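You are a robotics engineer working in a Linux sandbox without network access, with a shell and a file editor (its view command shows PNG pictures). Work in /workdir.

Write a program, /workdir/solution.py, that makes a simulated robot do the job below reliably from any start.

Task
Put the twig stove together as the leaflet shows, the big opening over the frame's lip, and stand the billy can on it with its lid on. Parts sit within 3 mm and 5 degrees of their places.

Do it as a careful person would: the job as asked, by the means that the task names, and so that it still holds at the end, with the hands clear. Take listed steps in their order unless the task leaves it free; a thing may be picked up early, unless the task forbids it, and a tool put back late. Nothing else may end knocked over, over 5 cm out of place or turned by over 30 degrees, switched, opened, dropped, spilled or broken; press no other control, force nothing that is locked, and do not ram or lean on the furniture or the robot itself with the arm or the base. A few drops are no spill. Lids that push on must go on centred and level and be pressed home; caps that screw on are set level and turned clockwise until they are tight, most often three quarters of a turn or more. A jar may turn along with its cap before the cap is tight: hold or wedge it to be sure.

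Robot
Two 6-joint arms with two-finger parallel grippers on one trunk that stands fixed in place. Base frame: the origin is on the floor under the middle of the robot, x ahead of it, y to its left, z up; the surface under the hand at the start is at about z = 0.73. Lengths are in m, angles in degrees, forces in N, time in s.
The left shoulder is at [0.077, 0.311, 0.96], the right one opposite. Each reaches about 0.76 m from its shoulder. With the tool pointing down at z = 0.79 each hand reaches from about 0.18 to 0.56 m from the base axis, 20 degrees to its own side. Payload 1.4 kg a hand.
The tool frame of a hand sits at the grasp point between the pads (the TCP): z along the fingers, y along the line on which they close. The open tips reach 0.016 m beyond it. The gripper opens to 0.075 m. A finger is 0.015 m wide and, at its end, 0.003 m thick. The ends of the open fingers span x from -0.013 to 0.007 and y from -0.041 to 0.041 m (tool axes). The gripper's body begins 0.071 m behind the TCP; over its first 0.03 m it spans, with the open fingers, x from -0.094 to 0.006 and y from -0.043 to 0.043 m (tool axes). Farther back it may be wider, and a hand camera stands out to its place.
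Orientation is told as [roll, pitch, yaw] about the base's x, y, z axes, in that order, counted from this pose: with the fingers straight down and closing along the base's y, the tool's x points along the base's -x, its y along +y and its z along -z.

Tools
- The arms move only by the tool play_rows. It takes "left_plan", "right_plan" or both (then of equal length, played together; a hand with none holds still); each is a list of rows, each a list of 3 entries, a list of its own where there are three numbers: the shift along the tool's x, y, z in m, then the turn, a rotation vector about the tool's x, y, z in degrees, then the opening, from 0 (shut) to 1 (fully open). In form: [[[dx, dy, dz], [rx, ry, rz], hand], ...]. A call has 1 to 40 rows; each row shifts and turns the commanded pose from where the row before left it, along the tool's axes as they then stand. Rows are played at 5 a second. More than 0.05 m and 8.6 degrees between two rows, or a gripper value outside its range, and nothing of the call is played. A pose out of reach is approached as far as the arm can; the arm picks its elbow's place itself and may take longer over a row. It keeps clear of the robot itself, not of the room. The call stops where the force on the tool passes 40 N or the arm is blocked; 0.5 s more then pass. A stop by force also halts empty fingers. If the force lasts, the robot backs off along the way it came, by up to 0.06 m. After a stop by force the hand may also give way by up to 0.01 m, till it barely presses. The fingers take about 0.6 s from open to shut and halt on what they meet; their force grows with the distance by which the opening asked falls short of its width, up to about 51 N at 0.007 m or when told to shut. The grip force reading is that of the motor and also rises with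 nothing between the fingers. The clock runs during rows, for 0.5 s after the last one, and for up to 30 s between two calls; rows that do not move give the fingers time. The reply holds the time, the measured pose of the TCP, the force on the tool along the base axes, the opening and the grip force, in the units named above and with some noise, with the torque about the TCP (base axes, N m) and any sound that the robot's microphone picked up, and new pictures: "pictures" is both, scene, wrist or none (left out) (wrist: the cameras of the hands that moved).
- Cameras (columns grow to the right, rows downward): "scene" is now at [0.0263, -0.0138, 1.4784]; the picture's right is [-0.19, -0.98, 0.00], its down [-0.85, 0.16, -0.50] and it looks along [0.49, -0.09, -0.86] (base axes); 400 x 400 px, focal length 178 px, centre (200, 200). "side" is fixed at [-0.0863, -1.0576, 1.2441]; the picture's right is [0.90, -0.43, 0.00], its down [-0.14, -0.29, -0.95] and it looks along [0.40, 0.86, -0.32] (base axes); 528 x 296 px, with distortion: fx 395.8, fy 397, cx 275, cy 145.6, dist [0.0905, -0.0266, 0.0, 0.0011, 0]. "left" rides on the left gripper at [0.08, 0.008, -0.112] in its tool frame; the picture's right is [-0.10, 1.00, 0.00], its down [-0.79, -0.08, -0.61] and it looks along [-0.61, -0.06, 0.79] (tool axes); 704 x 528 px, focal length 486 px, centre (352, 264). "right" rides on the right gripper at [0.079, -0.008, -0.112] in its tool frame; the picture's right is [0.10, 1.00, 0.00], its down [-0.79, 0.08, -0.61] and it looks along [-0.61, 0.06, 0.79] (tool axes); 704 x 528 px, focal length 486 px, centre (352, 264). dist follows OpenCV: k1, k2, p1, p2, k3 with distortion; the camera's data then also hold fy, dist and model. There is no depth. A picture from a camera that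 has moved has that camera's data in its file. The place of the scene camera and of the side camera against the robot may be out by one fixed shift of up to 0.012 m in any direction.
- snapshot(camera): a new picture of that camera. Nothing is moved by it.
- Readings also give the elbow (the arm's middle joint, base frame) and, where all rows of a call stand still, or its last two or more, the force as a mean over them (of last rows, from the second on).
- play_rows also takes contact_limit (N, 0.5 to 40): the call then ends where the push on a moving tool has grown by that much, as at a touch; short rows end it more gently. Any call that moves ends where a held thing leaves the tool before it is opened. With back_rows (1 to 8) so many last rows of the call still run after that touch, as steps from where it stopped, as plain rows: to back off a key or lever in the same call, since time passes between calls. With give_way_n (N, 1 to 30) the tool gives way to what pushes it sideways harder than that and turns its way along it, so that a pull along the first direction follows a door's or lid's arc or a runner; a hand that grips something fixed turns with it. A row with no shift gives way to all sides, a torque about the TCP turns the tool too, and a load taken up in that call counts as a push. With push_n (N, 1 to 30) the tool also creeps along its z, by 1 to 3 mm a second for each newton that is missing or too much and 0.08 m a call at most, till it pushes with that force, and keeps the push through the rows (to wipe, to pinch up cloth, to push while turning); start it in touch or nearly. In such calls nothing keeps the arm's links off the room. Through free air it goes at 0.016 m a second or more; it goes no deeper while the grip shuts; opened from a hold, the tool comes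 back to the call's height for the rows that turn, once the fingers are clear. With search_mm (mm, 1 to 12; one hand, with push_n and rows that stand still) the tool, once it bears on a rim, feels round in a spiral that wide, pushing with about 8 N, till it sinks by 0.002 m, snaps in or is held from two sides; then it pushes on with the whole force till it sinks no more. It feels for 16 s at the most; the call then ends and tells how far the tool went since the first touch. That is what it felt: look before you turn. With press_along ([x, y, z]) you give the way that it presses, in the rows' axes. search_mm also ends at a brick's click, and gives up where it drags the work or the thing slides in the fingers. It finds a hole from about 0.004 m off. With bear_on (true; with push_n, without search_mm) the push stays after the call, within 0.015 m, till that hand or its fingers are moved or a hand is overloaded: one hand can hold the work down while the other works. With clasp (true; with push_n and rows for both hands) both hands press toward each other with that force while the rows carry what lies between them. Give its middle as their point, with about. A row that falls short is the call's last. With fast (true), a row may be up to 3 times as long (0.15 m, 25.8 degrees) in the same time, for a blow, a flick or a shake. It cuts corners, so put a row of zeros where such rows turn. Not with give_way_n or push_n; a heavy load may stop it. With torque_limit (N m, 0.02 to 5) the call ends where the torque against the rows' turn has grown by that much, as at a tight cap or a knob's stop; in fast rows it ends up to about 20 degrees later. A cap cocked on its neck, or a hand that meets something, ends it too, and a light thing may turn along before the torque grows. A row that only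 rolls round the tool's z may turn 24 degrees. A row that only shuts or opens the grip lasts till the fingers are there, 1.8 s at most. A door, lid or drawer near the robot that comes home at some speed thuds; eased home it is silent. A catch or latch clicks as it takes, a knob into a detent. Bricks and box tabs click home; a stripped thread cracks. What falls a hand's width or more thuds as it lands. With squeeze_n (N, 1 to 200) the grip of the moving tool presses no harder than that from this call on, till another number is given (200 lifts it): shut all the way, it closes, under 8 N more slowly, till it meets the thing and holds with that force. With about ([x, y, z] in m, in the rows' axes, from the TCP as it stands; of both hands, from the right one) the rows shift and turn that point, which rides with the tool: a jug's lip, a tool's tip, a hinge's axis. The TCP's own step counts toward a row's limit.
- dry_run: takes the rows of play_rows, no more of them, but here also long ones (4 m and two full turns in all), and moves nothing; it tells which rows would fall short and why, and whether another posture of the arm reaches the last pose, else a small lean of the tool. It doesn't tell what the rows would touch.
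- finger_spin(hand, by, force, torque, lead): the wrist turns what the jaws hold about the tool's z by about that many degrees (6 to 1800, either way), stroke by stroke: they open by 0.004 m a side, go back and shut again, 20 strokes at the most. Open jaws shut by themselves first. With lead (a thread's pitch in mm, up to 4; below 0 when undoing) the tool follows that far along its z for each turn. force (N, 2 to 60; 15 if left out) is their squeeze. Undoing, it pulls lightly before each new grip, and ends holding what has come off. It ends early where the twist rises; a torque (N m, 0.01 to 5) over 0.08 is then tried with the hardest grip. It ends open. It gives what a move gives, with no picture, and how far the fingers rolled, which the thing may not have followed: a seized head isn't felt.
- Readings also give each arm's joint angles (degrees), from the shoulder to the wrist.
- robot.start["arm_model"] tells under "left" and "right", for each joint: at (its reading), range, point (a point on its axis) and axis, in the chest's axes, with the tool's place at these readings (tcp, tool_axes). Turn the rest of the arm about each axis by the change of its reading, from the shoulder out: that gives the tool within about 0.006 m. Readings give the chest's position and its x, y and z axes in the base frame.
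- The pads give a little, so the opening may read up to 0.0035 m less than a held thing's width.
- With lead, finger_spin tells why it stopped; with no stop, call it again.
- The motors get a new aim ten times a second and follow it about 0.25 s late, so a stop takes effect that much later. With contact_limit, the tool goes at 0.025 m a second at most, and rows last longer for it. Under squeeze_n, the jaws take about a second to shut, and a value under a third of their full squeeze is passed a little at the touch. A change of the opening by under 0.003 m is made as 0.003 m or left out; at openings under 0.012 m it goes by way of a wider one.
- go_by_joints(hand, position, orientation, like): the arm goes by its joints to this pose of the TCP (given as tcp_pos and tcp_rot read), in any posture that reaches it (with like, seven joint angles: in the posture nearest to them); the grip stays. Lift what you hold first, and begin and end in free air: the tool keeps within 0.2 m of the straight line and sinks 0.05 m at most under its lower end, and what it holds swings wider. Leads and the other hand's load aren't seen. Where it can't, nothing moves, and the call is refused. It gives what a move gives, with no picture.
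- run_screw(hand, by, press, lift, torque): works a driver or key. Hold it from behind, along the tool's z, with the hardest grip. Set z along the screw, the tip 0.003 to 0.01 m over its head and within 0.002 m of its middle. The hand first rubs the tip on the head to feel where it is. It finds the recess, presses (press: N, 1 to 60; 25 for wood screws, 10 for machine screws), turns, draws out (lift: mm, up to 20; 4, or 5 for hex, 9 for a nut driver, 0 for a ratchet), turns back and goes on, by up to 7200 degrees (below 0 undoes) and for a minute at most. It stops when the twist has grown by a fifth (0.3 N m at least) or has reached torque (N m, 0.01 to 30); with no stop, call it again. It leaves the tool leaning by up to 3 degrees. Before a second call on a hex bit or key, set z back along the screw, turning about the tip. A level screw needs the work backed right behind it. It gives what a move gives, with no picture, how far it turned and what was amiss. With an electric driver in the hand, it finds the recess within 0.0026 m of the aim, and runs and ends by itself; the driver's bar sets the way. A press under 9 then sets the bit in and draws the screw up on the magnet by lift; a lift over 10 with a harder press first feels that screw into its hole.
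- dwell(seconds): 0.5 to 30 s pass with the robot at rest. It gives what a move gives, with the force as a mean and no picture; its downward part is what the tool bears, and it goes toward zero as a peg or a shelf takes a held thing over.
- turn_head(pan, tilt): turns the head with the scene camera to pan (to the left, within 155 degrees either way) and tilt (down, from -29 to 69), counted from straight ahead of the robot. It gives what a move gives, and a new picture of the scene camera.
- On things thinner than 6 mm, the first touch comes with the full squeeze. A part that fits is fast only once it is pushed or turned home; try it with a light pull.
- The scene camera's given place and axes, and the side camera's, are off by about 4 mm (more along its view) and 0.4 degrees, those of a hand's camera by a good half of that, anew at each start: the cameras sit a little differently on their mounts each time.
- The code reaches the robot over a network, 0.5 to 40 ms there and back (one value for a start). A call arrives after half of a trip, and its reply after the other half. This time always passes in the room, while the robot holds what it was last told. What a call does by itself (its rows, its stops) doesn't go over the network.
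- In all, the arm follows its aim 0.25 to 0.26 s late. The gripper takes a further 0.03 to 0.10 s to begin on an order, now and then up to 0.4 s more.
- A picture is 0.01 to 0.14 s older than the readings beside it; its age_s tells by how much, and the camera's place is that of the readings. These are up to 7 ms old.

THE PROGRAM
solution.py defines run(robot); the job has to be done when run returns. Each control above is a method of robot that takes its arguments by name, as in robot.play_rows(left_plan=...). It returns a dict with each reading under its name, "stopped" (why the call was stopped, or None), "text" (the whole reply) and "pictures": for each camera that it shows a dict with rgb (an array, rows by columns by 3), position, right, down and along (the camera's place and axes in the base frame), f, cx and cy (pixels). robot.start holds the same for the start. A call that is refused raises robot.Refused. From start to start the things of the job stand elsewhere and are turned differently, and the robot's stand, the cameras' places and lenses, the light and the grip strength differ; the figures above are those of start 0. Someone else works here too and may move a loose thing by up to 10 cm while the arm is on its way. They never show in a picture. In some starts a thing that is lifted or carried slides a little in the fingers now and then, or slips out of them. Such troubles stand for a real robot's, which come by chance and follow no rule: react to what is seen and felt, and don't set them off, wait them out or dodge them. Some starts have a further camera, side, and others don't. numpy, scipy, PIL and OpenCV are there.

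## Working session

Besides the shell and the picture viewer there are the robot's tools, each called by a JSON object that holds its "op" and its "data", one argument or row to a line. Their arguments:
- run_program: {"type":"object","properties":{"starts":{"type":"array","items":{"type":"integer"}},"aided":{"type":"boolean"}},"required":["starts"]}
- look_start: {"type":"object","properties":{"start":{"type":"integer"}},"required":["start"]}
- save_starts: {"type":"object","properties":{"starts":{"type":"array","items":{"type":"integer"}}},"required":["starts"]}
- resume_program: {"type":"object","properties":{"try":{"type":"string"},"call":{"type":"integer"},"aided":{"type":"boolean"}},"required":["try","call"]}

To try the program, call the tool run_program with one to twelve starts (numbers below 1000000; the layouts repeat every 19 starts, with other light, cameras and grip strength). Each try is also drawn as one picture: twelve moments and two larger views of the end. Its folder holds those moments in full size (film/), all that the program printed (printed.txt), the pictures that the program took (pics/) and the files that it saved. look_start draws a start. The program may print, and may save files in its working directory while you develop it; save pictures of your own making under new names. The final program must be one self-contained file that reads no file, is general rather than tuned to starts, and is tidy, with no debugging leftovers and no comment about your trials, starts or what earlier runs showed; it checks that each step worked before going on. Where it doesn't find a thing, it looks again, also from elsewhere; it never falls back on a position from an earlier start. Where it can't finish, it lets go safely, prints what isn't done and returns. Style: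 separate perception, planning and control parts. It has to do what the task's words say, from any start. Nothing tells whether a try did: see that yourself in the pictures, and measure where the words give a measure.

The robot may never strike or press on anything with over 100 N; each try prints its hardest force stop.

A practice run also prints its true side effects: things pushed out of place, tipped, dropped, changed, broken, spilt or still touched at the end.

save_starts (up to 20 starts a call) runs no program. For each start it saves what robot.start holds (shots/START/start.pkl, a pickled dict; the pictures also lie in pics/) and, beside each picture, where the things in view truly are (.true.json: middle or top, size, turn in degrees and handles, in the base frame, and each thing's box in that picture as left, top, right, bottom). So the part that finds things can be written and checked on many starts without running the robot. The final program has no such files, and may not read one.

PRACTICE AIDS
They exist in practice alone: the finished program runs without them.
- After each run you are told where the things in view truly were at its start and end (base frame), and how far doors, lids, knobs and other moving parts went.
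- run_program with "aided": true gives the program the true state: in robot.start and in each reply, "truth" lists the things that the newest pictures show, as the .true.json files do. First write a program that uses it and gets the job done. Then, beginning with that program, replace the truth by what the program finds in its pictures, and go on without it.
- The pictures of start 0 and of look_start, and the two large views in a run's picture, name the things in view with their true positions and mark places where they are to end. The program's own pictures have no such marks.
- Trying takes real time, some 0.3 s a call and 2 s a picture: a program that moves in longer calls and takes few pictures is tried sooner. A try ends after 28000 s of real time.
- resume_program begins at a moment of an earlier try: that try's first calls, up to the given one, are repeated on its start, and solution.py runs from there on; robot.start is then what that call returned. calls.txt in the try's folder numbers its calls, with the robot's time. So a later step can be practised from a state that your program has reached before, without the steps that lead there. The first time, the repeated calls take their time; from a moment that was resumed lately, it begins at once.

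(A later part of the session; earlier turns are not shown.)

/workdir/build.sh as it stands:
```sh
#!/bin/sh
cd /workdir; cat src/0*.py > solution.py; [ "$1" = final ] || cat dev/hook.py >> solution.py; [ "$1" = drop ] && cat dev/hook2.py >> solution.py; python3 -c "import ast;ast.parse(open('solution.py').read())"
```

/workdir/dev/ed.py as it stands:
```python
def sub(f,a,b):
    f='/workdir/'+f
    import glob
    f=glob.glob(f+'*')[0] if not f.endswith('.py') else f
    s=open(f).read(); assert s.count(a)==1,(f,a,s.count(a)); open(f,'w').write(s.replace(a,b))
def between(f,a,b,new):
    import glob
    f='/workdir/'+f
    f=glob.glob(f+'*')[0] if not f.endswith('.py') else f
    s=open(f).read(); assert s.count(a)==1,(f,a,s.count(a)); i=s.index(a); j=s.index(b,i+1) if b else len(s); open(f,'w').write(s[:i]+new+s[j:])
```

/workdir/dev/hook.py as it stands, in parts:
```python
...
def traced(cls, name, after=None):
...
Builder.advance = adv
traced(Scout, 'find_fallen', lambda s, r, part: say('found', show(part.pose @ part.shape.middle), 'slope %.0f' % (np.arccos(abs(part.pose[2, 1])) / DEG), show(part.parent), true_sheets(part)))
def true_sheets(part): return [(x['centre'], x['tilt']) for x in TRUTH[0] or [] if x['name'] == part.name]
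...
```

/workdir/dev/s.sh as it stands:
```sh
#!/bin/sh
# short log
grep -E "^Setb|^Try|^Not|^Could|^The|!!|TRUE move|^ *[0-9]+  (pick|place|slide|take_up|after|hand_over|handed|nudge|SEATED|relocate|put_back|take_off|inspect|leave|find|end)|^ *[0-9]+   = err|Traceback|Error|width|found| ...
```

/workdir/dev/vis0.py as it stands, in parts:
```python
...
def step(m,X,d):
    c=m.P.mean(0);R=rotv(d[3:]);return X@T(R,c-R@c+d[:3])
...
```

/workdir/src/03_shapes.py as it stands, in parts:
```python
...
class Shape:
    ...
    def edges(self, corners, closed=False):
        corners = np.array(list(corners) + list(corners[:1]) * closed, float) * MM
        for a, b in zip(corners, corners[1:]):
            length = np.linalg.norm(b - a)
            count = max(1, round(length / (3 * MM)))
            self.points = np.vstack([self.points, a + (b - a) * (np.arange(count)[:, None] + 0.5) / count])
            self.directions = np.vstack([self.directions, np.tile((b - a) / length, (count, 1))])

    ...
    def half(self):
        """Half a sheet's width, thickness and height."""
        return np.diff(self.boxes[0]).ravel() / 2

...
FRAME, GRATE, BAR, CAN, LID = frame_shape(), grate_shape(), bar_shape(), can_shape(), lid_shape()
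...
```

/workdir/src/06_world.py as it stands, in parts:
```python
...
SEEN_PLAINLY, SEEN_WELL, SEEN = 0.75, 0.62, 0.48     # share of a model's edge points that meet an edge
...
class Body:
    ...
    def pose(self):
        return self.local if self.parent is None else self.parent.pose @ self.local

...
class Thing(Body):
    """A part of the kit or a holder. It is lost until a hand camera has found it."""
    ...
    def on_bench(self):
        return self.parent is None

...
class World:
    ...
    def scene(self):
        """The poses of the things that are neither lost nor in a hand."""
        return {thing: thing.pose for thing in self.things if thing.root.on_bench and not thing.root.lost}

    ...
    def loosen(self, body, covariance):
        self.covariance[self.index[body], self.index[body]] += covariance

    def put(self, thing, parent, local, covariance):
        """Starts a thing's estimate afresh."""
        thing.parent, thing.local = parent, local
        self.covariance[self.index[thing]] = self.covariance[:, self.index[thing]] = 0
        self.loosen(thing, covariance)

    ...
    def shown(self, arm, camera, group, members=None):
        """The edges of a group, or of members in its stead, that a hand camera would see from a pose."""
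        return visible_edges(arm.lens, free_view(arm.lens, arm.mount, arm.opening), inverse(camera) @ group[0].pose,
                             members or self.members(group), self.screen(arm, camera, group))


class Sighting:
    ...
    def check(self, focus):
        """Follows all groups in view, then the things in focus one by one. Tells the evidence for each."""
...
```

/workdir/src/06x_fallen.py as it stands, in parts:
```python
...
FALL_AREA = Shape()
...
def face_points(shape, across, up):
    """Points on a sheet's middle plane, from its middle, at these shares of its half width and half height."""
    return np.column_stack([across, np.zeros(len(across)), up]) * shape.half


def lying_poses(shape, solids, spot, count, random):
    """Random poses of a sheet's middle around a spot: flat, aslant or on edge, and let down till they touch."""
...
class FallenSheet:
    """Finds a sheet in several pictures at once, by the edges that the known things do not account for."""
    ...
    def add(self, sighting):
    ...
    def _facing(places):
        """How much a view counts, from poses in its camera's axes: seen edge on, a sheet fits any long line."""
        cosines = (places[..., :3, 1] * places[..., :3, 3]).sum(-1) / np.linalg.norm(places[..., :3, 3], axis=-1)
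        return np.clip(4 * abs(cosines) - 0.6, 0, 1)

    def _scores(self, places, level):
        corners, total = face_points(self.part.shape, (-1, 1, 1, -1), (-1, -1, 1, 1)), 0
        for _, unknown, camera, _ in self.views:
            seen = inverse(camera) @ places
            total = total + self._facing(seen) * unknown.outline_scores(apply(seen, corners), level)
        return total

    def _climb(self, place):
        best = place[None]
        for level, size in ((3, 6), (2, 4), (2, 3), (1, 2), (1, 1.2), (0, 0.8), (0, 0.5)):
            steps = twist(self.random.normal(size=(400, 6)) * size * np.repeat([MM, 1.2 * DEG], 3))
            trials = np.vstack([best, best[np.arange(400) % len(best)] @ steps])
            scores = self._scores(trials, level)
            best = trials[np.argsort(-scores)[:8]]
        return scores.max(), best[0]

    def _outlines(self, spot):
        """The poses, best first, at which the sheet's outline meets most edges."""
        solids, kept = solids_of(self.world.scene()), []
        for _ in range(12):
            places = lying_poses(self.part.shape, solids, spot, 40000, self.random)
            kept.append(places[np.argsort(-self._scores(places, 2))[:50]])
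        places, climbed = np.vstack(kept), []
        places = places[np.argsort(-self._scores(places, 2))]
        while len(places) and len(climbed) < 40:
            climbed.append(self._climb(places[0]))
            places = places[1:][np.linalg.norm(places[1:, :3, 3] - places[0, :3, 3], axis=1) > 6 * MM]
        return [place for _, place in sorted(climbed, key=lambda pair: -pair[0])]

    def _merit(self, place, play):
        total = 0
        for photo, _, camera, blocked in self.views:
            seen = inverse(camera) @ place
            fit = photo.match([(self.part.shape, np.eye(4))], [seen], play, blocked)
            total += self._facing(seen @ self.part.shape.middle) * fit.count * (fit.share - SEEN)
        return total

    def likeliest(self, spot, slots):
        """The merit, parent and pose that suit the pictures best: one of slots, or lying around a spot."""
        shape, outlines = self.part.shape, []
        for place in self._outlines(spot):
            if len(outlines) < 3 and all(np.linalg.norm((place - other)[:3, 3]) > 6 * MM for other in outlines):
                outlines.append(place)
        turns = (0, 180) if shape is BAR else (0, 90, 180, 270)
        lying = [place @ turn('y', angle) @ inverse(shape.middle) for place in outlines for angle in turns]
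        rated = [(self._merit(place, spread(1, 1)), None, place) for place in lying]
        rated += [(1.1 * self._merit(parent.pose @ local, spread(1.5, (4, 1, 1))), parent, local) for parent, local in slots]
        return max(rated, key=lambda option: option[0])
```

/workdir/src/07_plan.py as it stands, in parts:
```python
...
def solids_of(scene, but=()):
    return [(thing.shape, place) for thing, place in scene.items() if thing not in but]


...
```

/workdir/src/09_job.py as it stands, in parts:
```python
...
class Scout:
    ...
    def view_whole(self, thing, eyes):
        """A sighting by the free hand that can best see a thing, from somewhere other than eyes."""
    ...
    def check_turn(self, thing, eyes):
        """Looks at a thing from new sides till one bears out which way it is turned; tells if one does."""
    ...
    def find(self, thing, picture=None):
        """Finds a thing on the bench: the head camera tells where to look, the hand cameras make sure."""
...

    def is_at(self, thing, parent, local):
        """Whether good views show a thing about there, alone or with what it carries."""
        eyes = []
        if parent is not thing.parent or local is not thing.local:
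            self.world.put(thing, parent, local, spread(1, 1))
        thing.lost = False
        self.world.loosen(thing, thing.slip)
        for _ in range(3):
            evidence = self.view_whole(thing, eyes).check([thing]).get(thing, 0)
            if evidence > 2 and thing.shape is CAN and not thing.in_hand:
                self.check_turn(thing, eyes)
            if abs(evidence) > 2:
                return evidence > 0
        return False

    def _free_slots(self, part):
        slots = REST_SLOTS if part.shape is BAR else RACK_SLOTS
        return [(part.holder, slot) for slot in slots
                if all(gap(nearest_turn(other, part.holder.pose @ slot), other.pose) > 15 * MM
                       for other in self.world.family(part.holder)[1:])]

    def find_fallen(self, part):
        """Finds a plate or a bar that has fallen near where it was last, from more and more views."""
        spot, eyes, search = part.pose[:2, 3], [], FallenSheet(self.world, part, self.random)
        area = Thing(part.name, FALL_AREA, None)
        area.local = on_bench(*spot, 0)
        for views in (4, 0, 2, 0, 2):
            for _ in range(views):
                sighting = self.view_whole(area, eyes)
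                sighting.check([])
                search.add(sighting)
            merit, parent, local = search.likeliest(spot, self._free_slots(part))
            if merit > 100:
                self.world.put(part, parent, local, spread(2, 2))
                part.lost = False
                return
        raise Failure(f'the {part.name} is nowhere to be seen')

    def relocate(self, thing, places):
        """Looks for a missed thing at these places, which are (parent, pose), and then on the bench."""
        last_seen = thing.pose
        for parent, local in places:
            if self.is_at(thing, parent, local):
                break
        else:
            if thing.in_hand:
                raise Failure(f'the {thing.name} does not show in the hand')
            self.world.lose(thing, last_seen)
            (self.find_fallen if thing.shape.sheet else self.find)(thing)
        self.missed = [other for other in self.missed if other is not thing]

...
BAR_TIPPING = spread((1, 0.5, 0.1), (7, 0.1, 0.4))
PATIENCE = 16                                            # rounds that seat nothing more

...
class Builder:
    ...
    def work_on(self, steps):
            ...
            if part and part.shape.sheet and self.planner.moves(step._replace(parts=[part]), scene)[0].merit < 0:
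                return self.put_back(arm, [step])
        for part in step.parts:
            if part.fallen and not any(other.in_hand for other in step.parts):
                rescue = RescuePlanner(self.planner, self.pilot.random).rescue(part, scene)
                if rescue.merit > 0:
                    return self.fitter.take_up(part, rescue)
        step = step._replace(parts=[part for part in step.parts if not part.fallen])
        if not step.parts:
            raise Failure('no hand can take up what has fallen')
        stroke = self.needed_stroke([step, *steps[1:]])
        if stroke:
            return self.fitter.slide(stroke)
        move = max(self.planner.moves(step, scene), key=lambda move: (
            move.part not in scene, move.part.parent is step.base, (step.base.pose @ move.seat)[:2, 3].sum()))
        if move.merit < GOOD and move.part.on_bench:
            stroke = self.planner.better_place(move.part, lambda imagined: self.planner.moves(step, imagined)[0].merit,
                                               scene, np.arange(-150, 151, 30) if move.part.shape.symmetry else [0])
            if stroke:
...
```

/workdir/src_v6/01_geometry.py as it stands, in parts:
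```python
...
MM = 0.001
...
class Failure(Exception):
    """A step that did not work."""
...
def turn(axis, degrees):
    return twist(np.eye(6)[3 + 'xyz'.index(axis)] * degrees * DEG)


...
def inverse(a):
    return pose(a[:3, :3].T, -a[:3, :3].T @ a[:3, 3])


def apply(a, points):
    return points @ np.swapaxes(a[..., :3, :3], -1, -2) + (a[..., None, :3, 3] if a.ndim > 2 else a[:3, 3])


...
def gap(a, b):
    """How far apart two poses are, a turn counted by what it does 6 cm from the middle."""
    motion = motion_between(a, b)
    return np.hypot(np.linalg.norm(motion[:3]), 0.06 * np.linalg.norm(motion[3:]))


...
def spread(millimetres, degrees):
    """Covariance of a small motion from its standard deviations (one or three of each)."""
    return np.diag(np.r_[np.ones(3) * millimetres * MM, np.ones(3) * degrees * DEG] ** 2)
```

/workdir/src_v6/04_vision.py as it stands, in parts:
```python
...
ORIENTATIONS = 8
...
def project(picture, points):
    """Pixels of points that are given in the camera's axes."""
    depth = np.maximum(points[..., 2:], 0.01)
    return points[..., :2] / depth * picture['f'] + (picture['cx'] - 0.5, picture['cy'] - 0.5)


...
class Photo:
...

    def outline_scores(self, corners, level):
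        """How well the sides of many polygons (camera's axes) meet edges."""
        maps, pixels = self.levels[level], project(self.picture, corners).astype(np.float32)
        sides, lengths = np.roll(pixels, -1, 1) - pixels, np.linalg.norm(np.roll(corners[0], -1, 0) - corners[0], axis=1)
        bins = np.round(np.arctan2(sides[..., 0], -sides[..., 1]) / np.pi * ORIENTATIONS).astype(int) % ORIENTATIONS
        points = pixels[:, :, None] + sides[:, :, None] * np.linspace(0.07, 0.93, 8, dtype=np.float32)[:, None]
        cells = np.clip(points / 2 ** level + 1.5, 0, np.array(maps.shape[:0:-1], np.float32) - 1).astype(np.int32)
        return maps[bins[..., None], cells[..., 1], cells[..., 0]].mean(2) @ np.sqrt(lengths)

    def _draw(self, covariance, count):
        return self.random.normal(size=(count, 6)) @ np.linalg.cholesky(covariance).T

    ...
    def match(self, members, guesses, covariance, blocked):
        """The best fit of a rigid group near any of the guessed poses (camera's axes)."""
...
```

```bash
cd /workdir/dev; cat > e.py <<'E'
from ed import *
between('src/04_', '    def outline_scores(self', '    def _draw(', '''    def side_scores(self, corners, level):
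        """How well each side of many polygons (camera's axes) meets an edge."""
        maps, pixels = self.levels[level], project(self.picture, corners).astype(np.float32)
        sides = np.roll(pixels, -1, 1) - pixels
        bins = np.round(np.arctan2(sides[..., 0], -sides[..., 1]) / np.pi * ORIENTATIONS).astype(int) % ORIENTATIONS
        points = pixels[:, :, None] + sides[:, :, None] * np.linspace(0.07, 0.93, 8, dtype=np.float32)[:, None]
        cells = np.clip(points / 2 ** level + 1.5, 0, np.array(maps.shape[:0:-1], np.float32) - 1).astype(np.int32)
        return maps[bins[..., None], cells[..., 1], cells[..., 0]].mean(2)

''')
between('src/06x', '    def _scores(self', '    def _climb(', '''    def _scores(self, places, level):
        """How well the outline fits at many poses. All four sides have to, for the bench has long seams."""
        corners, total = face_points(self.part.shape, (-1, 1, 1, -1), (-1, -1, 1, 1)), 0
        for _, unknown, camera, _ in self.views:
            seen = inverse(camera) @ places
            total = total + self._facing(seen)[:, None] * unknown.side_scores(apply(seen, corners), level)
        return np.log(np.maximum(total, 0) / len(self.views) + 0.04) @ np.sqrt(self.part.shape.half[[0, 2, 0, 2]])

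''')
between('src/06x', '    def _outlines(self', None, '''    def _outlines(self, spot):
        """The few poses around a spot at which the sheet's outline meets most edges."""
        solids, kept = solids_of(self.world.scene()), []
        for _ in range(12):
            places = lying_poses(self.part.shape, solids, spot, 40000, self.random)
            kept.append(places[np.argsort(-self._scores(places, 2))[:50]])
        climbed = [self._climb(place) for place in self._distinct(np.vstack(kept), 2, 40)]
        return self._distinct(np.array(climbed), 0, 5)

    def _distinct(self, places, level, count):
        """The best of these poses, leaving out those that lie close to a better one."""
        places, kept = places[np.argsort(-self._scores(places, level))], []
        while len(places) and len(kept) < count:
            kept.append(places[0])
            places = places[np.linalg.norm(places[:, :3, 3] - places[0, :3, 3], axis=1) > 6 * MM]
        return kept

    def _merit(self, place, play):
        """By how many edge points a view shows the sheet about there, beyond those that chance explains."""
        total = 0
        for photo, _, camera, blocked in self.views:
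            seen = inverse(camera) @ place
            fit = photo.match([(self.part.shape, np.eye(4))], [seen], play, blocked)
            total += self._facing(seen @ self.part.shape.middle) * fit.count * (fit.share - SEEN)
        return total / len(self.views)

    def likeliest(self, spot, places):
        """The merit, parent and pose that suit the pictures best: one of places, or lying around a spot."""
        shape = self.part.shape
        turns = (0, 180) if shape is BAR else (0, 90, 180, 270)
        rated = [(self._merit(local, spread(1, 1)), None, local) if parent is None else
                 (1.2 * self._merit(parent.pose @ local, spread(1.5, (4, 1, 1))) + 8, parent, local)
                 for parent, local in places + [(None, place @ turn('y', angle) @ inverse(shape.middle))
                                                for place in self._outlines(spot) for angle in turns]]
        return max(rated, key=lambda option: option[0])
''')
sub('src/06x','''            scores = self._scores(trials, level)
            best = trials[np.argsort(-scores)[:8]]
        return scores.max(), best[0]''','''            best = trials[np.argsort(-self._scores(trials, level))[:8]]
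        return best[0]''')
between('src/09_', '    def is_at(self', '    def _free_slots(', '''    def is_at(self, thing, parent, local):
        """Whether good views show a thing about there, alone or with what it carries.

        From one side a lying sheet may look like a standing one, so for a sheet two views have to agree.
        """
        eyes, first = [], None
        if parent is not thing.parent or local is not thing.local:
            self.world.put(thing, parent, local, spread(1, 1))
        thing.lost = False
        self.world.loosen(thing, thing.slip)
        for _ in range(4):
            evidence = self.view_whole(thing, eyes).check([thing]).get(thing, 0)
            if evidence < -2:
                break
            if evidence > 2:
                if thing.shape is CAN and not thing.in_hand:
                    self.check_turn(thing, eyes)
                if not thing.shape.sheet or first is not None and gap(first, thing.local) < 3 * MM:
                    return True
                first = thing.local
        return False

''')
between('src/09_', '    def find_fallen(self', '    def relocate(', '''    def find_fallen(self, part, places):
        """Finds a plate or a bar at one of places or fallen near where it was last, from more and more views."""
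        spot, eyes, search = part.pose[:2, 3], [], FallenSheet(self.world, part, self.random)
        area, places = Thing(part.name, FALL_AREA, None), places + self._free_slots(part)
        area.local = on_bench(*spot, 0)
        for views, needed in ((4, 55), (2, 45), (2, 22)):
            for _ in range(views):
                sighting = self.view_whole(area, eyes)
                sighting.check([])
                search.add(sighting)
            merit, parent, local = search.likeliest(spot, places)
            places.append((parent, local))
            if merit > needed:
                self.world.put(part, parent, local, spread(2, 2))
                part.lost = False
                return
        raise Failure(f'the {part.name} is nowhere to be seen')

''')
sub('src/09_','''            (self.find_fallen if thing.shape.sheet else self.find)(thing)
''','''            if thing.shape.sheet:
                self.find_fallen(thing, places)
            else:
                self.find(thing)
''')
sub('src/09_','''        if not step.parts:
            raise Failure('no hand''','''        if not step.parts:
            self.scout.missed += steps[0].parts
            raise Failure('no hand''')
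sub('src/09_','PATIENCE = 16 ','PATIENCE = 36 ')
sub('dev/hook.py',"traced(Scout, 'find_fallen', lambda s, r, part:","traced(Scout, 'find_fallen', lambda s, r, part, *a:")
E
python3 e.py; cd ..; ./build.sh drop
```

```text
(no output)
```

{"op": "resume_program", "data": {
  "try": "022_start109",
  "call": 246,
  "aided": true
}}

```text
start 109: the program ran to its end; ended at 686 s after 91 calls; force stops 0; side effects: none; picture: runs/026_start109/film.png
truly, at the start (base frame, m): stove frame middle [0.499, -0.038, 0.78], turned -87.0 degrees; fire grate middle [0.324, -0.148, 0.749], turned 137.0 degrees; feed plate middle [0.465, 0.185, 0.786], turned -67.0 degrees; vent plate middle [0.512, 0.204, 0.786], turned -67.0 degrees; vent plate middle [0.558, 0.223, 0.786], turned -67.0 degrees; vent plate middle [0.604, 0.242, 0.786], turned -67.0 degrees; pot bar middle [0.315, 0.027, 0.747], turned -86.0 degrees; pot bar middle [0.357, 0.03, 0.747], turned -86.0 degrees; billy can middle [0.519, -0.189, 0.764], turned -154.0 degrees; billy lid middle [0.342, -0.303, 0.745], turned -123.0 degrees; flower head middle [0.307, 0.475, 0.738], turned -86.0 degrees; flower head middle [0.307, 0.41, 0.738], turned -95.0 degrees; flower head middle [0.37, 0.475, 0.738], turned 93.0 degrees; flower head middle [0.37, 0.41, 0.738], turned -86.0 degrees; flower head middle [0.433, 0.475, 0.738], turned -95.0 degrees; cell tray middle [0.355, 0.615, 0.739], turned -92.0 degrees
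truly, at the end (base frame, m): stove frame middle [0.47, -0.003, 0.78], turned -75.0 degrees; fire grate middle [0.488, 0.001, 0.761], turned 105.0 degrees; feed plate middle [0.437, -0.012, 0.792], turned -75.0 degrees; vent plate middle [0.501, -0.049, 0.792], turned 14.0 degrees; vent plate middle [0.538, 0.015, 0.792], turned -75.0 degrees; vent plate middle [0.475, 0.052, 0.792], turned 15.0 degrees; pot bar middle [0.313, 0.027, 0.747], turned -88.0 degrees; pot bar middle [0.465, -0.005, 0.843], turned 104.0 degrees; billy can middle [0.519, -0.189, 0.764], turned -154.0 degrees; billy lid middle [0.342, -0.303, 0.745], turned -123.0 degrees; bar rest middle [0.333, 0.028, 0.738], turned -87.0 degrees; plate holder middle [0.52, 0.205, 0.741], turned -48.0 degrees; stove leaflet middle [0.788, 0.107, 0.863], turned -96.0 degrees; drier end middle [0.542, 0.392, 0.828], turned -90.0 degrees; flower head middle [0.37, 0.41, 0.738], turned -86.0 degrees; flower head middle [0.433, 0.41, 0.738], turned 93.0 degrees
Setback: the fingers did not get round the pot bar.
```

```bash
cd /workdir; cut -c1-200 runs/026_start109/trace.txt
```

```text
   3  relocate pot bar 
  10   #1 r rest*:0.66n379 d1.4,0.2 | bar:0.65n139 d6.2,4.3 | frame*:0.81n556 d0.5,0.1 | holder:0.98n238 d0.6,0.2
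  17   #2 l rest*:0.66n414 d1.0,0.1 | bar:0.69n147 d9.4,4.4 | frame*:0.76n825 d3.1,0.4
  25   #3 l rest*:0.63n388 d3.4,0.4 | bar:0.62/0.64n139 d2.8,1.3 | frame*:0.75n818 d1.0,0.1 | holder:0.98n123 d0.8,0.1
  25  pick left pot bar tilt50
  25   grasp left pot bar tilt50
  25    hover left tilt48 30.0 293.3
  32    #4 l rest*:0.71n228 d0.8,0.2 | bar:0.76n77 d0.0,0.0 | frame*:0.72n437 d0.8,0.1 | lid:0.84n111 d3.6,0.3 | can:0.92n36 d1.0,0.2
  34    settle 2 moves -> 0.6
  36    #5 l rest*:0.78n281 d0.5,0.0 | bar:0.81n63 d0.0,0.0 | frame*:0.71n414 d0.4,0.0 | lid:0.90n109 d1.3,0.1 | can:0.91n32 d0.0,0.0
  43    settle 6 moves -> 2.4
  43    arrive True [-3.   1.  -0.1]
  44    width 0.0
Setback: the fingers did not get round the pot bar.
  48  relocate pot bar 
  56   #6 l rest*:0.65n362 d0.7,0.1 | bar:0.71n139 d7.0,4.7 | frame*:0.83n1127 d0.3,0.0 | holder:0.95n45 d0.9,0.0
  62   #7 r rest*:0.47/0.53n325 (-49.0) | rest:0.59/0.58n75 d4.1,0.6 | bar:0.34/0.35n163 (-45.6) | frame*:0.80n947 d0.8,0.1 | holder:0.94n40 d2.0,0.2
  62   find_fallen pot bar 
  67    #8 l frame*:0.80n949 d3.1,0.3 | can:0.75n248 d2.8,0.3 | holder:0.82n143 d1.1,0.1 | rest*:0.80n293 d0.2,0.0
  73    #9 l frame*:0.85n836 d2.4,0.2 | can:0.77n129 d1.9,0.2 | holder:0.96n135 d0.6,0.1 | rest*:0.84n291 d0.2,0.0
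  78    #10 l frame*:0.82n845 d1.9,0.2 | can:0.84n146 d1.1,0.2 | holder:0.84n180 d1.7,0.2 | rest*:0.86n292 d0.1,0.0
  83    #11 l frame*:0.82n1200 d0.9,0.1 | holder:0.96n99 d0.7,0.1 | rest*:0.87n262 d0.2,0.0
 101    likeliest 64
 101    found at[331.  26. 750.] slope 6  [([0.314, 0.027, 0.747], 0), ([0.344, 0.029, 0.747], 90)]
 101  take_up pot bar left m2 grip [36.5 14.8 12. ] [ 0.2 -1.  -0. ] tool z [-0.1 -0.2 -1. ] open 40
 101   hover left tilt12 30.0 533.3
 118   #12 l bar:0.93n90 d3.8,3.5 | frame*:0.83n456 d2.2,0.3 | lid:0.62n82 d6.8,0.5 | rest*:0.99n105 d2.1,0.1
 119   settle 1 moves -> 1.2
 120   #13 l bar:0.93n88 d1.1,1.2 | frame*:0.80n394 d0.8,0.1 | lid:0.85n62 d2.7,0.1 | rest*:0.99n98 d0.5,0.1
 122   arrive True [-0.3 -0.2 -1.3]
 126   sink from [-0.3 -0.2 -6.3] to -5: -1.9,1.0,-2.8/0.8 1.0,-0.3,1.8/-0.2 0.5,0.2,2.0/3.7 0.5,0.0,2.7/7.0 0.5,0.0,3.0/10.3
 127   width 22.8
 133  after take_up: width 22.8 [([0.313, 0.027, 0.747], 0), ([0.347, 0.028, 0.845], 90)]
 133  relocate pot bar 
 142   #14 r bar:0.85n162 d0.7,0.6 | frame*:0.77n658 d0.6,0.1 | can:0.76n151 d0.9,0.1 | holder:0.85n240 d0.8,0.1 | rest*:0.84n262 d0.1,0.0
 155   #15 r bar:0.80n162 d2.4,0.1 | frame*:0.69n494 d0.3,0.0 | holder:0.90n144 d0.1,0.0 | rest*:0.89n182 d0.1,0.0
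 155  put_back left 
 155   hand_over left pot bar 
 164    relocate pot bar 
 170     #16 r bar:0.88n164 d2.3,0.7 | frame*:0.85n1209 d0.6,0.1 | holder:0.90n245 d0.7,0.1 | rest*:0.93n260 d0.5,0.1
 174     #17 r bar:0.81n157 d1.1,0.4 | frame*:0.78n990 d0.3,0.0 | holder:0.93n266 d0.9,0.1 | rest*:0.98n137 d0.5,0.0
 181    settle 1 moves -> 1.4
 181    arrive True [ 0.2  0.4 -1.4]
 183    width 1.5
 186    handed [-3.3  0.  28.2] [ 0.5  0.  -0.9]
 186  relocate pot bar 
 192   #18 l bar:0.84n161 d2.3,1.5 | frame*:0.84n1125 d2.0,0.2 | holder:0.94n279 d1.0,0.1
 200   #19 l bar:0.81n163 d2.0,0.3 | frame*:0.87n1533 d1.7,0.2 | can:0.60/0.58n61 d4.8,1.6 | holder:0.84n205 d4.4,0.4 | rest*:0.99n92 d0.7,0.1
 200  place right pot bar  at[  0. -24. 104.]
 200   hover right tilt28 26.0 0.0
 216   #20 l frame*:0.79n1080 d2.7,0.3 | frame:0.87n401 d1.4,0.1 | bar:0.93n149 d3.0,0.2 | can:0.83n214 d6.6,2.2 | holder:0.87n46 d1.6,0.2
 219   #21 r frame*:0.81n526 d1.2,0.1 | frame:0.85n136 d1.2,0.1 | bar:0.85n58 d0.0,0.0 | holder:0.94n186 d1.6,0.2 | rest*:0.89n158 d0.3,0.0
 219   = err [ 3.4  2.9 43.9] [ 0.5 -0.1  0.2] TRUE [ 2.6  3.7 44. ] yaw 0 tilt 1 
 219   align right pot bar frame at[  0. -24. 104.] 14.0
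 223    settle 2 moves -> 1.0
 225    #22 l frame*:0.82n945 d0.3,0.0 | frame:0.86n395 d0.6,0.1 | bar:0.78n156 d0.3,0.2 | can:0.84n216 d0.4,0.6 | holder:0.86n46 d0.3,0.0
 229    #23 r frame*:0.78n779 d0.1,0.0 | frame:0.89n179 d0.3,0.0 | bar:0.77n58 d0.0,0.0 | holder:0.98n159 d0.2,0.1 | rest*:0.90n209 d0.2,0.0
 229    = err [ 0.1 -0.1 21.7] [0.  0.4 0.2] TRUE [-0.4  0.3 22. ] yaw 0 tilt 1 
 237    settle 6 moves -> 1.3
 239   sink from [ 0.5 -1.  17.5] to 6: 0.3,0.4,11.2/-1.3 0.1,0.3,4.4/-3.1
 239   seat right pot bar  at[  0. -24. 104.]
 241    sink from [0.1 0.3 4.4] to 3: 0.4,-0.5,0.3/-1.1
 243    #24 l frame*:0.78n933 d0.1,0.0 | frame:0.85n372 d0.4,0.1 | bar:0.88n138 d0.3,0.2 | can:0.83n213 d0.5,0.3 | holder:0.88n45 d0.2,0.0
 248    #25 r frame*:0.73n887 d0.1,0.0 | frame:0.85n187 d0.2,0.1 | bar:0.82n56 d0.0,0.0 | holder:0.99n128 d0.1,0.1 | rest*:0.88n218 d0.2,0.0
 248    = err [ 0.6 -1.   0.4] [-0.2 -0.1 -0.1] TRUE [-0.6 -0.7  0. ] yaw -1 tilt 1 
 252   bed True [ 0.5 -0.2  0.1]
 254   #26 l frame*:0.76n1101 d0.1,0.0 | frame:0.87n400 d0.1,0.0 | bar:0.89n153 d0.1,0.2 | can:0.84n212 d0.1,0.0 | holder:0.80n45 d0.2,0.0
 256   #27 r frame*:0.80n873 d0.7,0.1 | frame:0.84n176 d0.4,0.0 | bar:0.79n119 d0.0,0.0 | holder:0.98n152 d0.1,0.0 | rest*:0.91n195 d0.2,0.0
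 256   = err [ 0.5 -0.2  0.2] [-0.4  0.1 -0. ] TRUE [-0.6 -0.7  0. ] yaw -1 tilt 0 
 256  SEATED pot bar
 256  end
```

```bash
cd /workdir/dev; cat > e.py <<'E'
from ed import *
between('src/09_', '        eyes, first = [], None\n', '    def _free_slots(', '''        eyes, shown = [], []
        if parent is not thing.parent or local is not thing.local:
            self.world.put(thing, parent, local, spread(1, 1))
        thing.lost = False
        self.world.loosen(thing, thing.slip)
        while len(shown) < 1 + thing.shape.sheet:
            evidence = self.view_whole(thing, eyes).check([thing]).get(thing, 0)
            shown += [thing.local] * (evidence > 2)
            if evidence < -2 or len(eyes) > len(shown) + 2:
                return False
        if thing.shape is CAN and not thing.in_hand:
            self.check_turn(thing, eyes)
        return thing.in_hand or gap(shown[0], shown[-1]) < 4 * MM

''')
E
python3 e.py; sed -i 's/shown += \[thing.local\] \* (evidence > 2)/shown += [thing.local] * bool(evidence > 2)/' ../src/09_job.py; cd ..; ./build.sh drop
```

```text
(no output)
```

{"op": "resume_program", "data": {
  "try": "022_start111",
  "call": 324,
  "aided": true
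}}

```text
start 111: the program ran to its end; ended at 846 s after 97 calls; force stops 0; side effects: none; picture: runs/027_start111/film.png
truly, at the start (base frame, m): stove frame middle [0.648, 0.091, 0.78], turned -84.0 degrees; fire grate middle [0.478, -0.073, 0.749], turned -50.0 degrees; feed plate middle [0.446, 0.271, 0.786], turned -83.0 degrees; vent plate middle [0.495, 0.277, 0.786], turned -83.0 degrees; vent plate middle [0.545, 0.283, 0.786], turned -83.0 degrees; vent plate middle [0.594, 0.289, 0.786], turned -83.0 degrees; pot bar middle [0.414, 0.115, 0.747], turned -102.0 degrees; pot bar middle [0.455, 0.106, 0.747], turned -102.0 degrees; billy can middle [0.671, -0.091, 0.764], turned -136.0 degrees; billy lid middle [0.509, -0.219, 0.745], turned 87.0 degrees; flower head middle [0.407, 0.51, 0.738], turned -95.0 degrees; flower head middle [0.407, 0.575, 0.738], turned -86.0 degrees; flower head middle [0.47, 0.51, 0.738], turned -86.0 degrees; flower head middle [0.47, 0.575, 0.738], turned 93.0 degrees; flower head middle [0.533, 0.51, 0.738], turned 93.0 degrees; flower head middle [0.533, 0.575, 0.738], turned -95.0 degrees
truly, at the end (base frame, m): stove frame middle [0.557, 0.014, 0.78], turned 109.0 degrees; fire grate middle [0.54, 0.008, 0.761], turned -70.0 degrees; feed plate middle [0.589, 0.025, 0.792], turned -71.0 degrees; vent plate middle [0.557, -0.04, 0.792], turned 19.0 degrees; vent plate middle [0.491, -0.009, 0.792], turned -71.0 degrees; vent plate middle [0.522, 0.058, 0.792], turned 19.0 degrees; pot bar middle [0.518, 0.001, 0.843], turned 110.0 degrees; pot bar middle [0.562, 0.016, 0.843], turned -71.0 degrees; billy can middle [0.671, -0.091, 0.764], turned -136.0 degrees; billy lid middle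 [0.509, -0.219, 0.745], turned 87.0 degrees; bar rest middle [0.43, 0.112, 0.738], turned -103.0 degrees; plate holder middle [0.52, 0.268, 0.741], turned -75.0 degrees; stove leaflet middle [0.875, 0.168, 0.863], turned -94.0 degrees
```

{"op": "resume_program", "data": {
  "try": "022_start106",
  "call": 296,
  "aided": true
}}

```text
start 106: the program ran to its end; ended at 745 s after 67 calls; force stops 0; side effects: none; picture: runs/028_start106/film.png
truly, at the start (base frame, m): stove frame middle [0.496, -0.041, 0.78], turned -81.0 degrees; fire grate middle [0.408, -0.24, 0.749], turned 116.0 degrees; feed plate middle [0.4, 0.176, 0.786], turned -105.0 degrees; vent plate middle [0.449, 0.164, 0.786], turned -105.0 degrees; vent plate middle [0.497, 0.151, 0.786], turned -105.0 degrees; vent plate middle [0.545, 0.138, 0.786], turned -105.0 degrees; pot bar middle [0.289, -0.013, 0.747], turned -78.0 degrees; pot bar middle [0.33, -0.004, 0.747], turned -78.0 degrees; billy can middle [0.545, -0.239, 0.764], turned -84.0 degrees; billy lid middle [0.377, -0.385, 0.745], turned 169.0 degrees; flower head middle [0.307, 0.425, 0.738], turned -86.0 degrees; flower head middle [0.37, 0.425, 0.738], turned 93.0 degrees; flower head middle [0.307, 0.36, 0.738], turned -95.0 degrees; cell tray middle [0.355, 0.565, 0.739], turned -92.0 degrees; flower head middle [0.37, 0.36, 0.738], turned -86.0 degrees; bar rest middle [0.309, -0.009, 0.738], turned -78.0 degrees
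truly, at the end (base frame, m): stove frame middle [0.473, -0.037, 0.78], turned -58.0 degrees; fire grate middle [0.488, -0.028, 0.761], turned 122.0 degrees; feed plate middle [0.444, -0.055, 0.792], turned 122.0 degrees; vent plate middle [0.532, 0.0, 0.792], turned 122.0 degrees; vent plate middle [0.46, 0.017, 0.792], turned 32.0 degrees; vent plate middle [0.515, -0.071, 0.792], turned -148.0 degrees; pot bar middle [0.289, -0.013, 0.747], turned -78.0 degrees; pot bar middle [0.33, -0.004, 0.747], turned -78.0 degrees; billy can middle [0.459, -0.269, 0.764], turned -86.0 degrees; billy lid middle [0.377, -0.385, 0.745], turned 169.0 degrees; plate holder middle [0.467, 0.148, 0.741], turned -105.0 degrees; bar rest middle [0.309, -0.009, 0.738], turned -78.0 degrees; drier end middle [0.542, 0.342, 0.828], turned -90.0 degrees; flower head middle [0.433, 0.36, 0.738], turned 93.0 degrees; flower head middle [0.37, 0.36, 0.738], turned -86.0 degrees; stove leaflet middle [0.745, -0.064, 0.863], turned -91.0 degrees
```

{"op": "resume_program", "data": {
  "try": "022_start107",
  "call": 196,
  "aided": true
}}

```text
start 107: the program ran to its end; ended at 523 s after 67 calls; force stops 0; side effects: none; picture: runs/029_start107/film.png
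truly, at the start (base frame, m): stove frame middle [0.544, -0.051, 0.78], turned -72.0 degrees; fire grate middle [0.354, -0.134, 0.749], turned 152.0 degrees; feed plate middle [0.44, 0.14, 0.786], turned -64.0 degrees; vent plate middle [0.485, 0.162, 0.786], turned -64.0 degrees; vent plate middle [0.531, 0.184, 0.786], turned -64.0 degrees; vent plate middle [0.576, 0.205, 0.786], turned -64.0 degrees; pot bar middle [0.298, 0.09, 0.747], turned -103.0 degrees; pot bar middle [0.338, 0.081, 0.747], turned -103.0 degrees; billy can middle [0.523, -0.274, 0.764], turned -79.0 degrees; billy lid middle [0.37, -0.295, 0.745], turned 128.0 degrees; bar rest middle [0.318, 0.086, 0.738], turned -103.0 degrees; plate holder middle [0.51, 0.174, 0.741], turned -64.0 degrees; flower head middle [0.37, 0.41, 0.738], turned -86.0 degrees; flower head middle [0.307, 0.41, 0.738], turned -95.0 degrees; drier end middle [0.542, 0.392, 0.828], turned -90.0 degrees; flower head middle [0.433, 0.41, 0.738], turned 93.0 degrees
truly, at the end (base frame, m): stove frame middle [0.499, -0.011, 0.78], turned -72.0 degrees; fire grate middle [0.516, -0.006, 0.761], turned 108.0 degrees; feed plate middle [0.467, -0.022, 0.792], turned 108.0 degrees; vent plate middle [0.532, -0.055, 0.792], turned 18.0 degrees; vent plate middle [0.566, 0.01, 0.792], turned -72.0 degrees; vent plate middle [0.5, 0.043, 0.792], turned 18.0 degrees; pot bar middle [0.298, 0.09, 0.747], turned -103.0 degrees; pot bar middle [0.338, 0.081, 0.747], turned -103.0 degrees; billy can middle [0.523, -0.274, 0.764], turned -79.0 degrees; billy lid middle [0.37, -0.295, 0.745], turned 128.0 degrees; bar rest middle [0.318, 0.086, 0.738], turned -103.0 degrees; plate holder middle [0.508, 0.175, 0.741], turned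 -65.0 degrees; stove leaflet middle [0.761, -0.008, 0.863], turned -90.0 degrees; drier end middle [0.542, 0.392, 0.828], turned -90.0 degrees; flower head middle [0.307, 0.41, 0.738], turned -95.0 degrees; flower head middle [0.433, 0.41, 0.738], turned 93.0 degrees
```

{"op": "resume_program", "data": {
  "try": "022_start103",
  "call": 160,
  "aided": true
}}

```text
start 103: the program ran to its end; ended at 554 s after 86 calls; force stops 0; side effects: none; picture: runs/030_start103/film.png
truly, at the start (base frame, m): stove frame middle [0.493, 0.111, 0.78], turned -88.0 degrees; fire grate middle [0.361, -0.056, 0.749], turned -21.0 degrees; feed plate middle [0.371, 0.32, 0.786], turned -101.0 degrees; vent plate middle [0.421, 0.311, 0.786], turned -101.0 degrees; vent plate middle [0.47, 0.302, 0.786], turned -101.0 degrees; vent plate middle [0.519, 0.292, 0.786], turned -101.0 degrees; pot bar middle [0.323, 0.147, 0.747], turned -107.0 degrees; pot bar middle [0.363, 0.134, 0.747], turned -107.0 degrees; billy can middle [0.496, -0.14, 0.764], turned 80.0 degrees; billy lid middle [0.359, -0.212, 0.745], turned 77.0 degrees; bar rest middle [0.343, 0.14, 0.738], turned -107.0 degrees; plate holder middle [0.447, 0.306, 0.741], turned -101.0 degrees; flower head middle [0.307, 0.51, 0.738], turned -95.0 degrees; flower head middle [0.37, 0.51, 0.738], turned -86.0 degrees; drier end middle [0.542, 0.492, 0.828], turned -90.0 degrees; flower head middle [0.433, 0.51, 0.738], turned 93.0 degrees
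truly, at the end (base frame, m): stove frame middle [0.479, 0.096, 0.78], turned -62.0 degrees; fire grate middle [0.494, 0.105, 0.761], turned 119.0 degrees; feed plate middle [0.371, 0.32, 0.786], turned -101.0 degrees; vent plate middle [0.42, 0.311, 0.786], turned -101.0 degrees; vent plate middle [0.54, 0.129, 0.792], turned 118.0 degrees; vent plate middle [0.52, 0.059, 0.792], turned -151.0 degrees; pot bar middle [0.323, 0.147, 0.747], turned -107.0 degrees; pot bar middle [0.363, 0.134, 0.747], turned -107.0 degrees; billy can middle [0.496, -0.14, 0.764], turned 80.0 degrees; billy lid middle [0.359, -0.212, 0.745], turned 77.0 degrees; bar rest middle [0.343, 0.14, 0.738], turned -107.0 degrees; plate holder middle [0.447, 0.306, 0.741], turned -101.0 degrees; stove leaflet middle [0.758, 0.046, 0.863], turned -87.0 degrees; drier end middle [0.542, 0.492, 0.828], turned -90.0 degrees; flower head middle [0.433, 0.51, 0.738], turned 93.0 degrees; end holder middle [0.542, 0.52, 0.743], turned -90.0 degrees
```

{"op": "resume_program", "data": {
  "try": "022_start101",
  "call": 142,
  "aided": true
}}

```text
start 101: the program ran to its end; ended at 483 s after 72 calls; force stops 0; side effects: none; picture: runs/031_start101/film.png
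truly, at the start (base frame, m): stove frame middle [0.532, -0.053, 0.78], turned -80.0 degrees; fire grate middle [0.375, -0.254, 0.749], turned 66.0 degrees; feed plate middle [0.474, 0.194, 0.786], turned -128.0 degrees; vent plate middle [0.513, 0.163, 0.786], turned -128.0 degrees; vent plate middle [0.552, 0.132, 0.786], turned -128.0 degrees; vent plate middle [0.592, 0.102, 0.786], turned -128.0 degrees; pot bar middle [0.354, -0.079, 0.747], turned -79.0 degrees; pot bar middle [0.395, -0.071, 0.747], turned -79.0 degrees; billy can middle [0.511, -0.249, 0.764], turned -91.0 degrees; billy lid middle [0.479, -0.394, 0.745], turned 77.0 degrees; flower head middle [0.307, 0.425, 0.738], turned -86.0 degrees; flower head middle [0.307, 0.36, 0.738], turned -95.0 degrees; bar rest middle [0.374, -0.075, 0.738], turned -79.0 degrees; flower head middle [0.37, 0.425, 0.738], turned 93.0 degrees; flower head middle [0.37, 0.36, 0.738], turned -86.0 degrees; cell tray middle [0.355, 0.565, 0.739], turned -92.0 degrees
truly, at the end (base frame, m): stove frame middle [0.53, -0.085, 0.78], turned -56.0 degrees; fire grate middle [0.546, -0.075, 0.761], turned 124.0 degrees; feed plate middle [0.452, 0.192, 0.786], turned -120.0 degrees; vent plate middle [0.495, 0.167, 0.786], turned -120.0 degrees; vent plate middle [0.574, -0.118, 0.792], turned 34.0 degrees; vent plate middle [0.582, 0.117, 0.786], turned -120.0 degrees; pot bar middle [0.354, -0.079, 0.747], turned -79.0 degrees; pot bar middle [0.395, -0.071, 0.747], turned -79.0 degrees; billy can middle [0.511, -0.249, 0.764], turned -91.0 degrees; billy lid middle [0.479, -0.394, 0.745], turned 77.0 degrees; bar rest middle [0.374, -0.075, 0.738], turned -79.0 degrees; plate holder middle [0.52, 0.153,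 0.741], turned -120.0 degrees; stove leaflet middle [0.789, 0.024, 0.863], turned -93.0 degrees; drier end middle [0.542, 0.342, 0.828], turned -90.0 degrees; flower head middle [0.433, 0.36, 0.738], turned 93.0 degrees; end holder middle [0.542, 0.37, 0.743], turned -90.0 degrees
```

```bash
cd /workdir; for r in 027_start111 028_start106 029_start107 030_start103 031_start101; do echo "== $r"; sh dev/s.sh $r 130; done
```

```text
== 027_start111
 584  relocate pot bar 
 617    likeliest 58
 617    found tilt88 slope 13  [([0.412, 0.064, 0.745], 90), ([0.562, 0.016, 0.843], 0)]
 617  take_up pot bar left m16 grip [25. 15. 12.] [ 0. -1. -0.] tool z [ 0.1  0.2 -1. ] open 40
 638   width 23.1
 643  after take_up: width 23.1 [([0.411, 0.064, 0.843], 90), ([0.562, 0.016, 0.843], 0)]
 643  relocate pot bar 
 658  put_back left 
 683    width 1.5
 686  relocate pot bar 
 695  put_back right 
 722    TRUE move of bar rest [4. 0. 0.] -103.0
 730  pick left pot bar tilt28
 746    TRUE move of bar rest [-3.  1.  0.] -103.0
 746    width 1.4
 749  place left pot bar  at[  0.  24. 104.]
 809   = err [-0.2 -0.1 -0. ] [ 1.7 -0.1  0. ] TRUE [ 0.4 -0.9  0. ] yaw 1 tilt 0 
 809  SEATED pot bar
 809  end
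== 028_start106
 467  relocate feed plate 
 514    likeliest 117
 514    found tilt90 slope 1  [([0.439, 0.13, 0.753], 90)]
 514  take_up feed plate left m13 grip [-39.8  14.4  49.2] [-0.  -0.9  0.4] tool z [ 0.4 -0.2 -0.9] open 36
 538   TRUE move of plate holder [ 0. -3.  0.] -105.0
 538   width 18.5
 543  after take_up: width 18.5 [([0.435, 0.136, 0.847], 92)]
 543  relocate feed plate 
 561  put_back left 
 603    width 2.0
 607  relocate feed plate 
 623  place right feed plate  at[  0. -52.  12.]
 681   = err [ 0.6  0.2 -0.2] [-0.2  0.3 -0.5] TRUE [-0.1 -0.1  0. ] yaw 0 tilt 0 
 681  SEATED feed plate
 681  end
== 029_start107
 335  relocate feed plate 
 389    likeliest 82
 389    found tilt77 slope 14  [([0.44, 0.099, 0.751], 103)]
 389  take_up feed plate left m15 grip [-39.8  15.   52. ] [-0. -1. -0.] tool z [ 0.1  0.2 -1. ] open 36
 415   width 18.9
 420  after take_up: width 18.9 [([0.435, 0.103, 0.847], 103)]
 420  relocate feed plate 
 434  put_back left 
 458    width 1.9
 463  relocate feed plate 
 476  place right feed plate  at[  0. -52.  12.]
 529   = err [0.  0.  0.1] [-0.1 -0.1  0.2] TRUE [-0.6 -0.2  0. ] yaw 0 tilt 0 
 529  SEATED feed plate
 529  end
== 030_start103
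 270  relocate vent plate 
 331    likeliest 57
 331    found tilt74 slope 16  [([0.42, 0.311, 0.786], 2), ([0.54, 0.129, 0.792], 0), ([0.563, 0.242, 0.745], 106)]
 331  take_up vent plate left m5 grip [-32.    5.5   2.6] [-0.4 -0.6  0.7] tool z [ 0.4 -0.5 -0.8] open 28
 354   width 1.9
 360  after take_up: width 1.9 [([0.42, 0.311, 0.786], 3), ([0.54, 0.129, 0.792], 0), ([0.585, 0.236, 0.848], 139)]
 360  relocate vent plate 
 373  put_back left 
 427    width 2.2
 436  relocate vent plate 
 464  place right vent plate  at[52. -0. 12.]
 596   = err [-0.2  0.   0.5] [-0.2  0.2  0.1] TRUE [0.8 0.1 0. ] yaw 1 tilt 0 
 596  SEATED vent plate
 596  end
== 031_start101
 208  relocate vent plate 
 254    likeliest 118
 254    found at[513. 165. 797.] slope 53  [([0.51, 0.165, 0.786], 5), ([0.528, 0.145, 0.791], 34), ([0.58, 0.093, 0.786], 5)]
 254  take_up vent plate left m12 grip [46.1  2.5 19.9] [-0.6 -0.3 -0.7] tool z [ 0.6  0.3 -0.7] open 23
 289   TRUE move of plate holder [-10.   9.   0.] -120.0
 289   width 1.9
 296  after take_up: width 1.9 [([0.495, 0.167, 0.786], 5), ([0.516, 0.154, 0.868], 30), ([0.582, 0.117, 0.786], 5)]
 296  relocate vent plate 
 326  put_back left 
 368    width 2.2
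 374  relocate vent plate 
 388  place right vent plate  at[52. -0. 12.]
 448   = err [ 0.1 -0.   0.3] [-0.  -0.2  0. ] TRUE [0. 0. 0.] yaw 0 tilt 0 
 448  SEATED vent plate
 448  end
```

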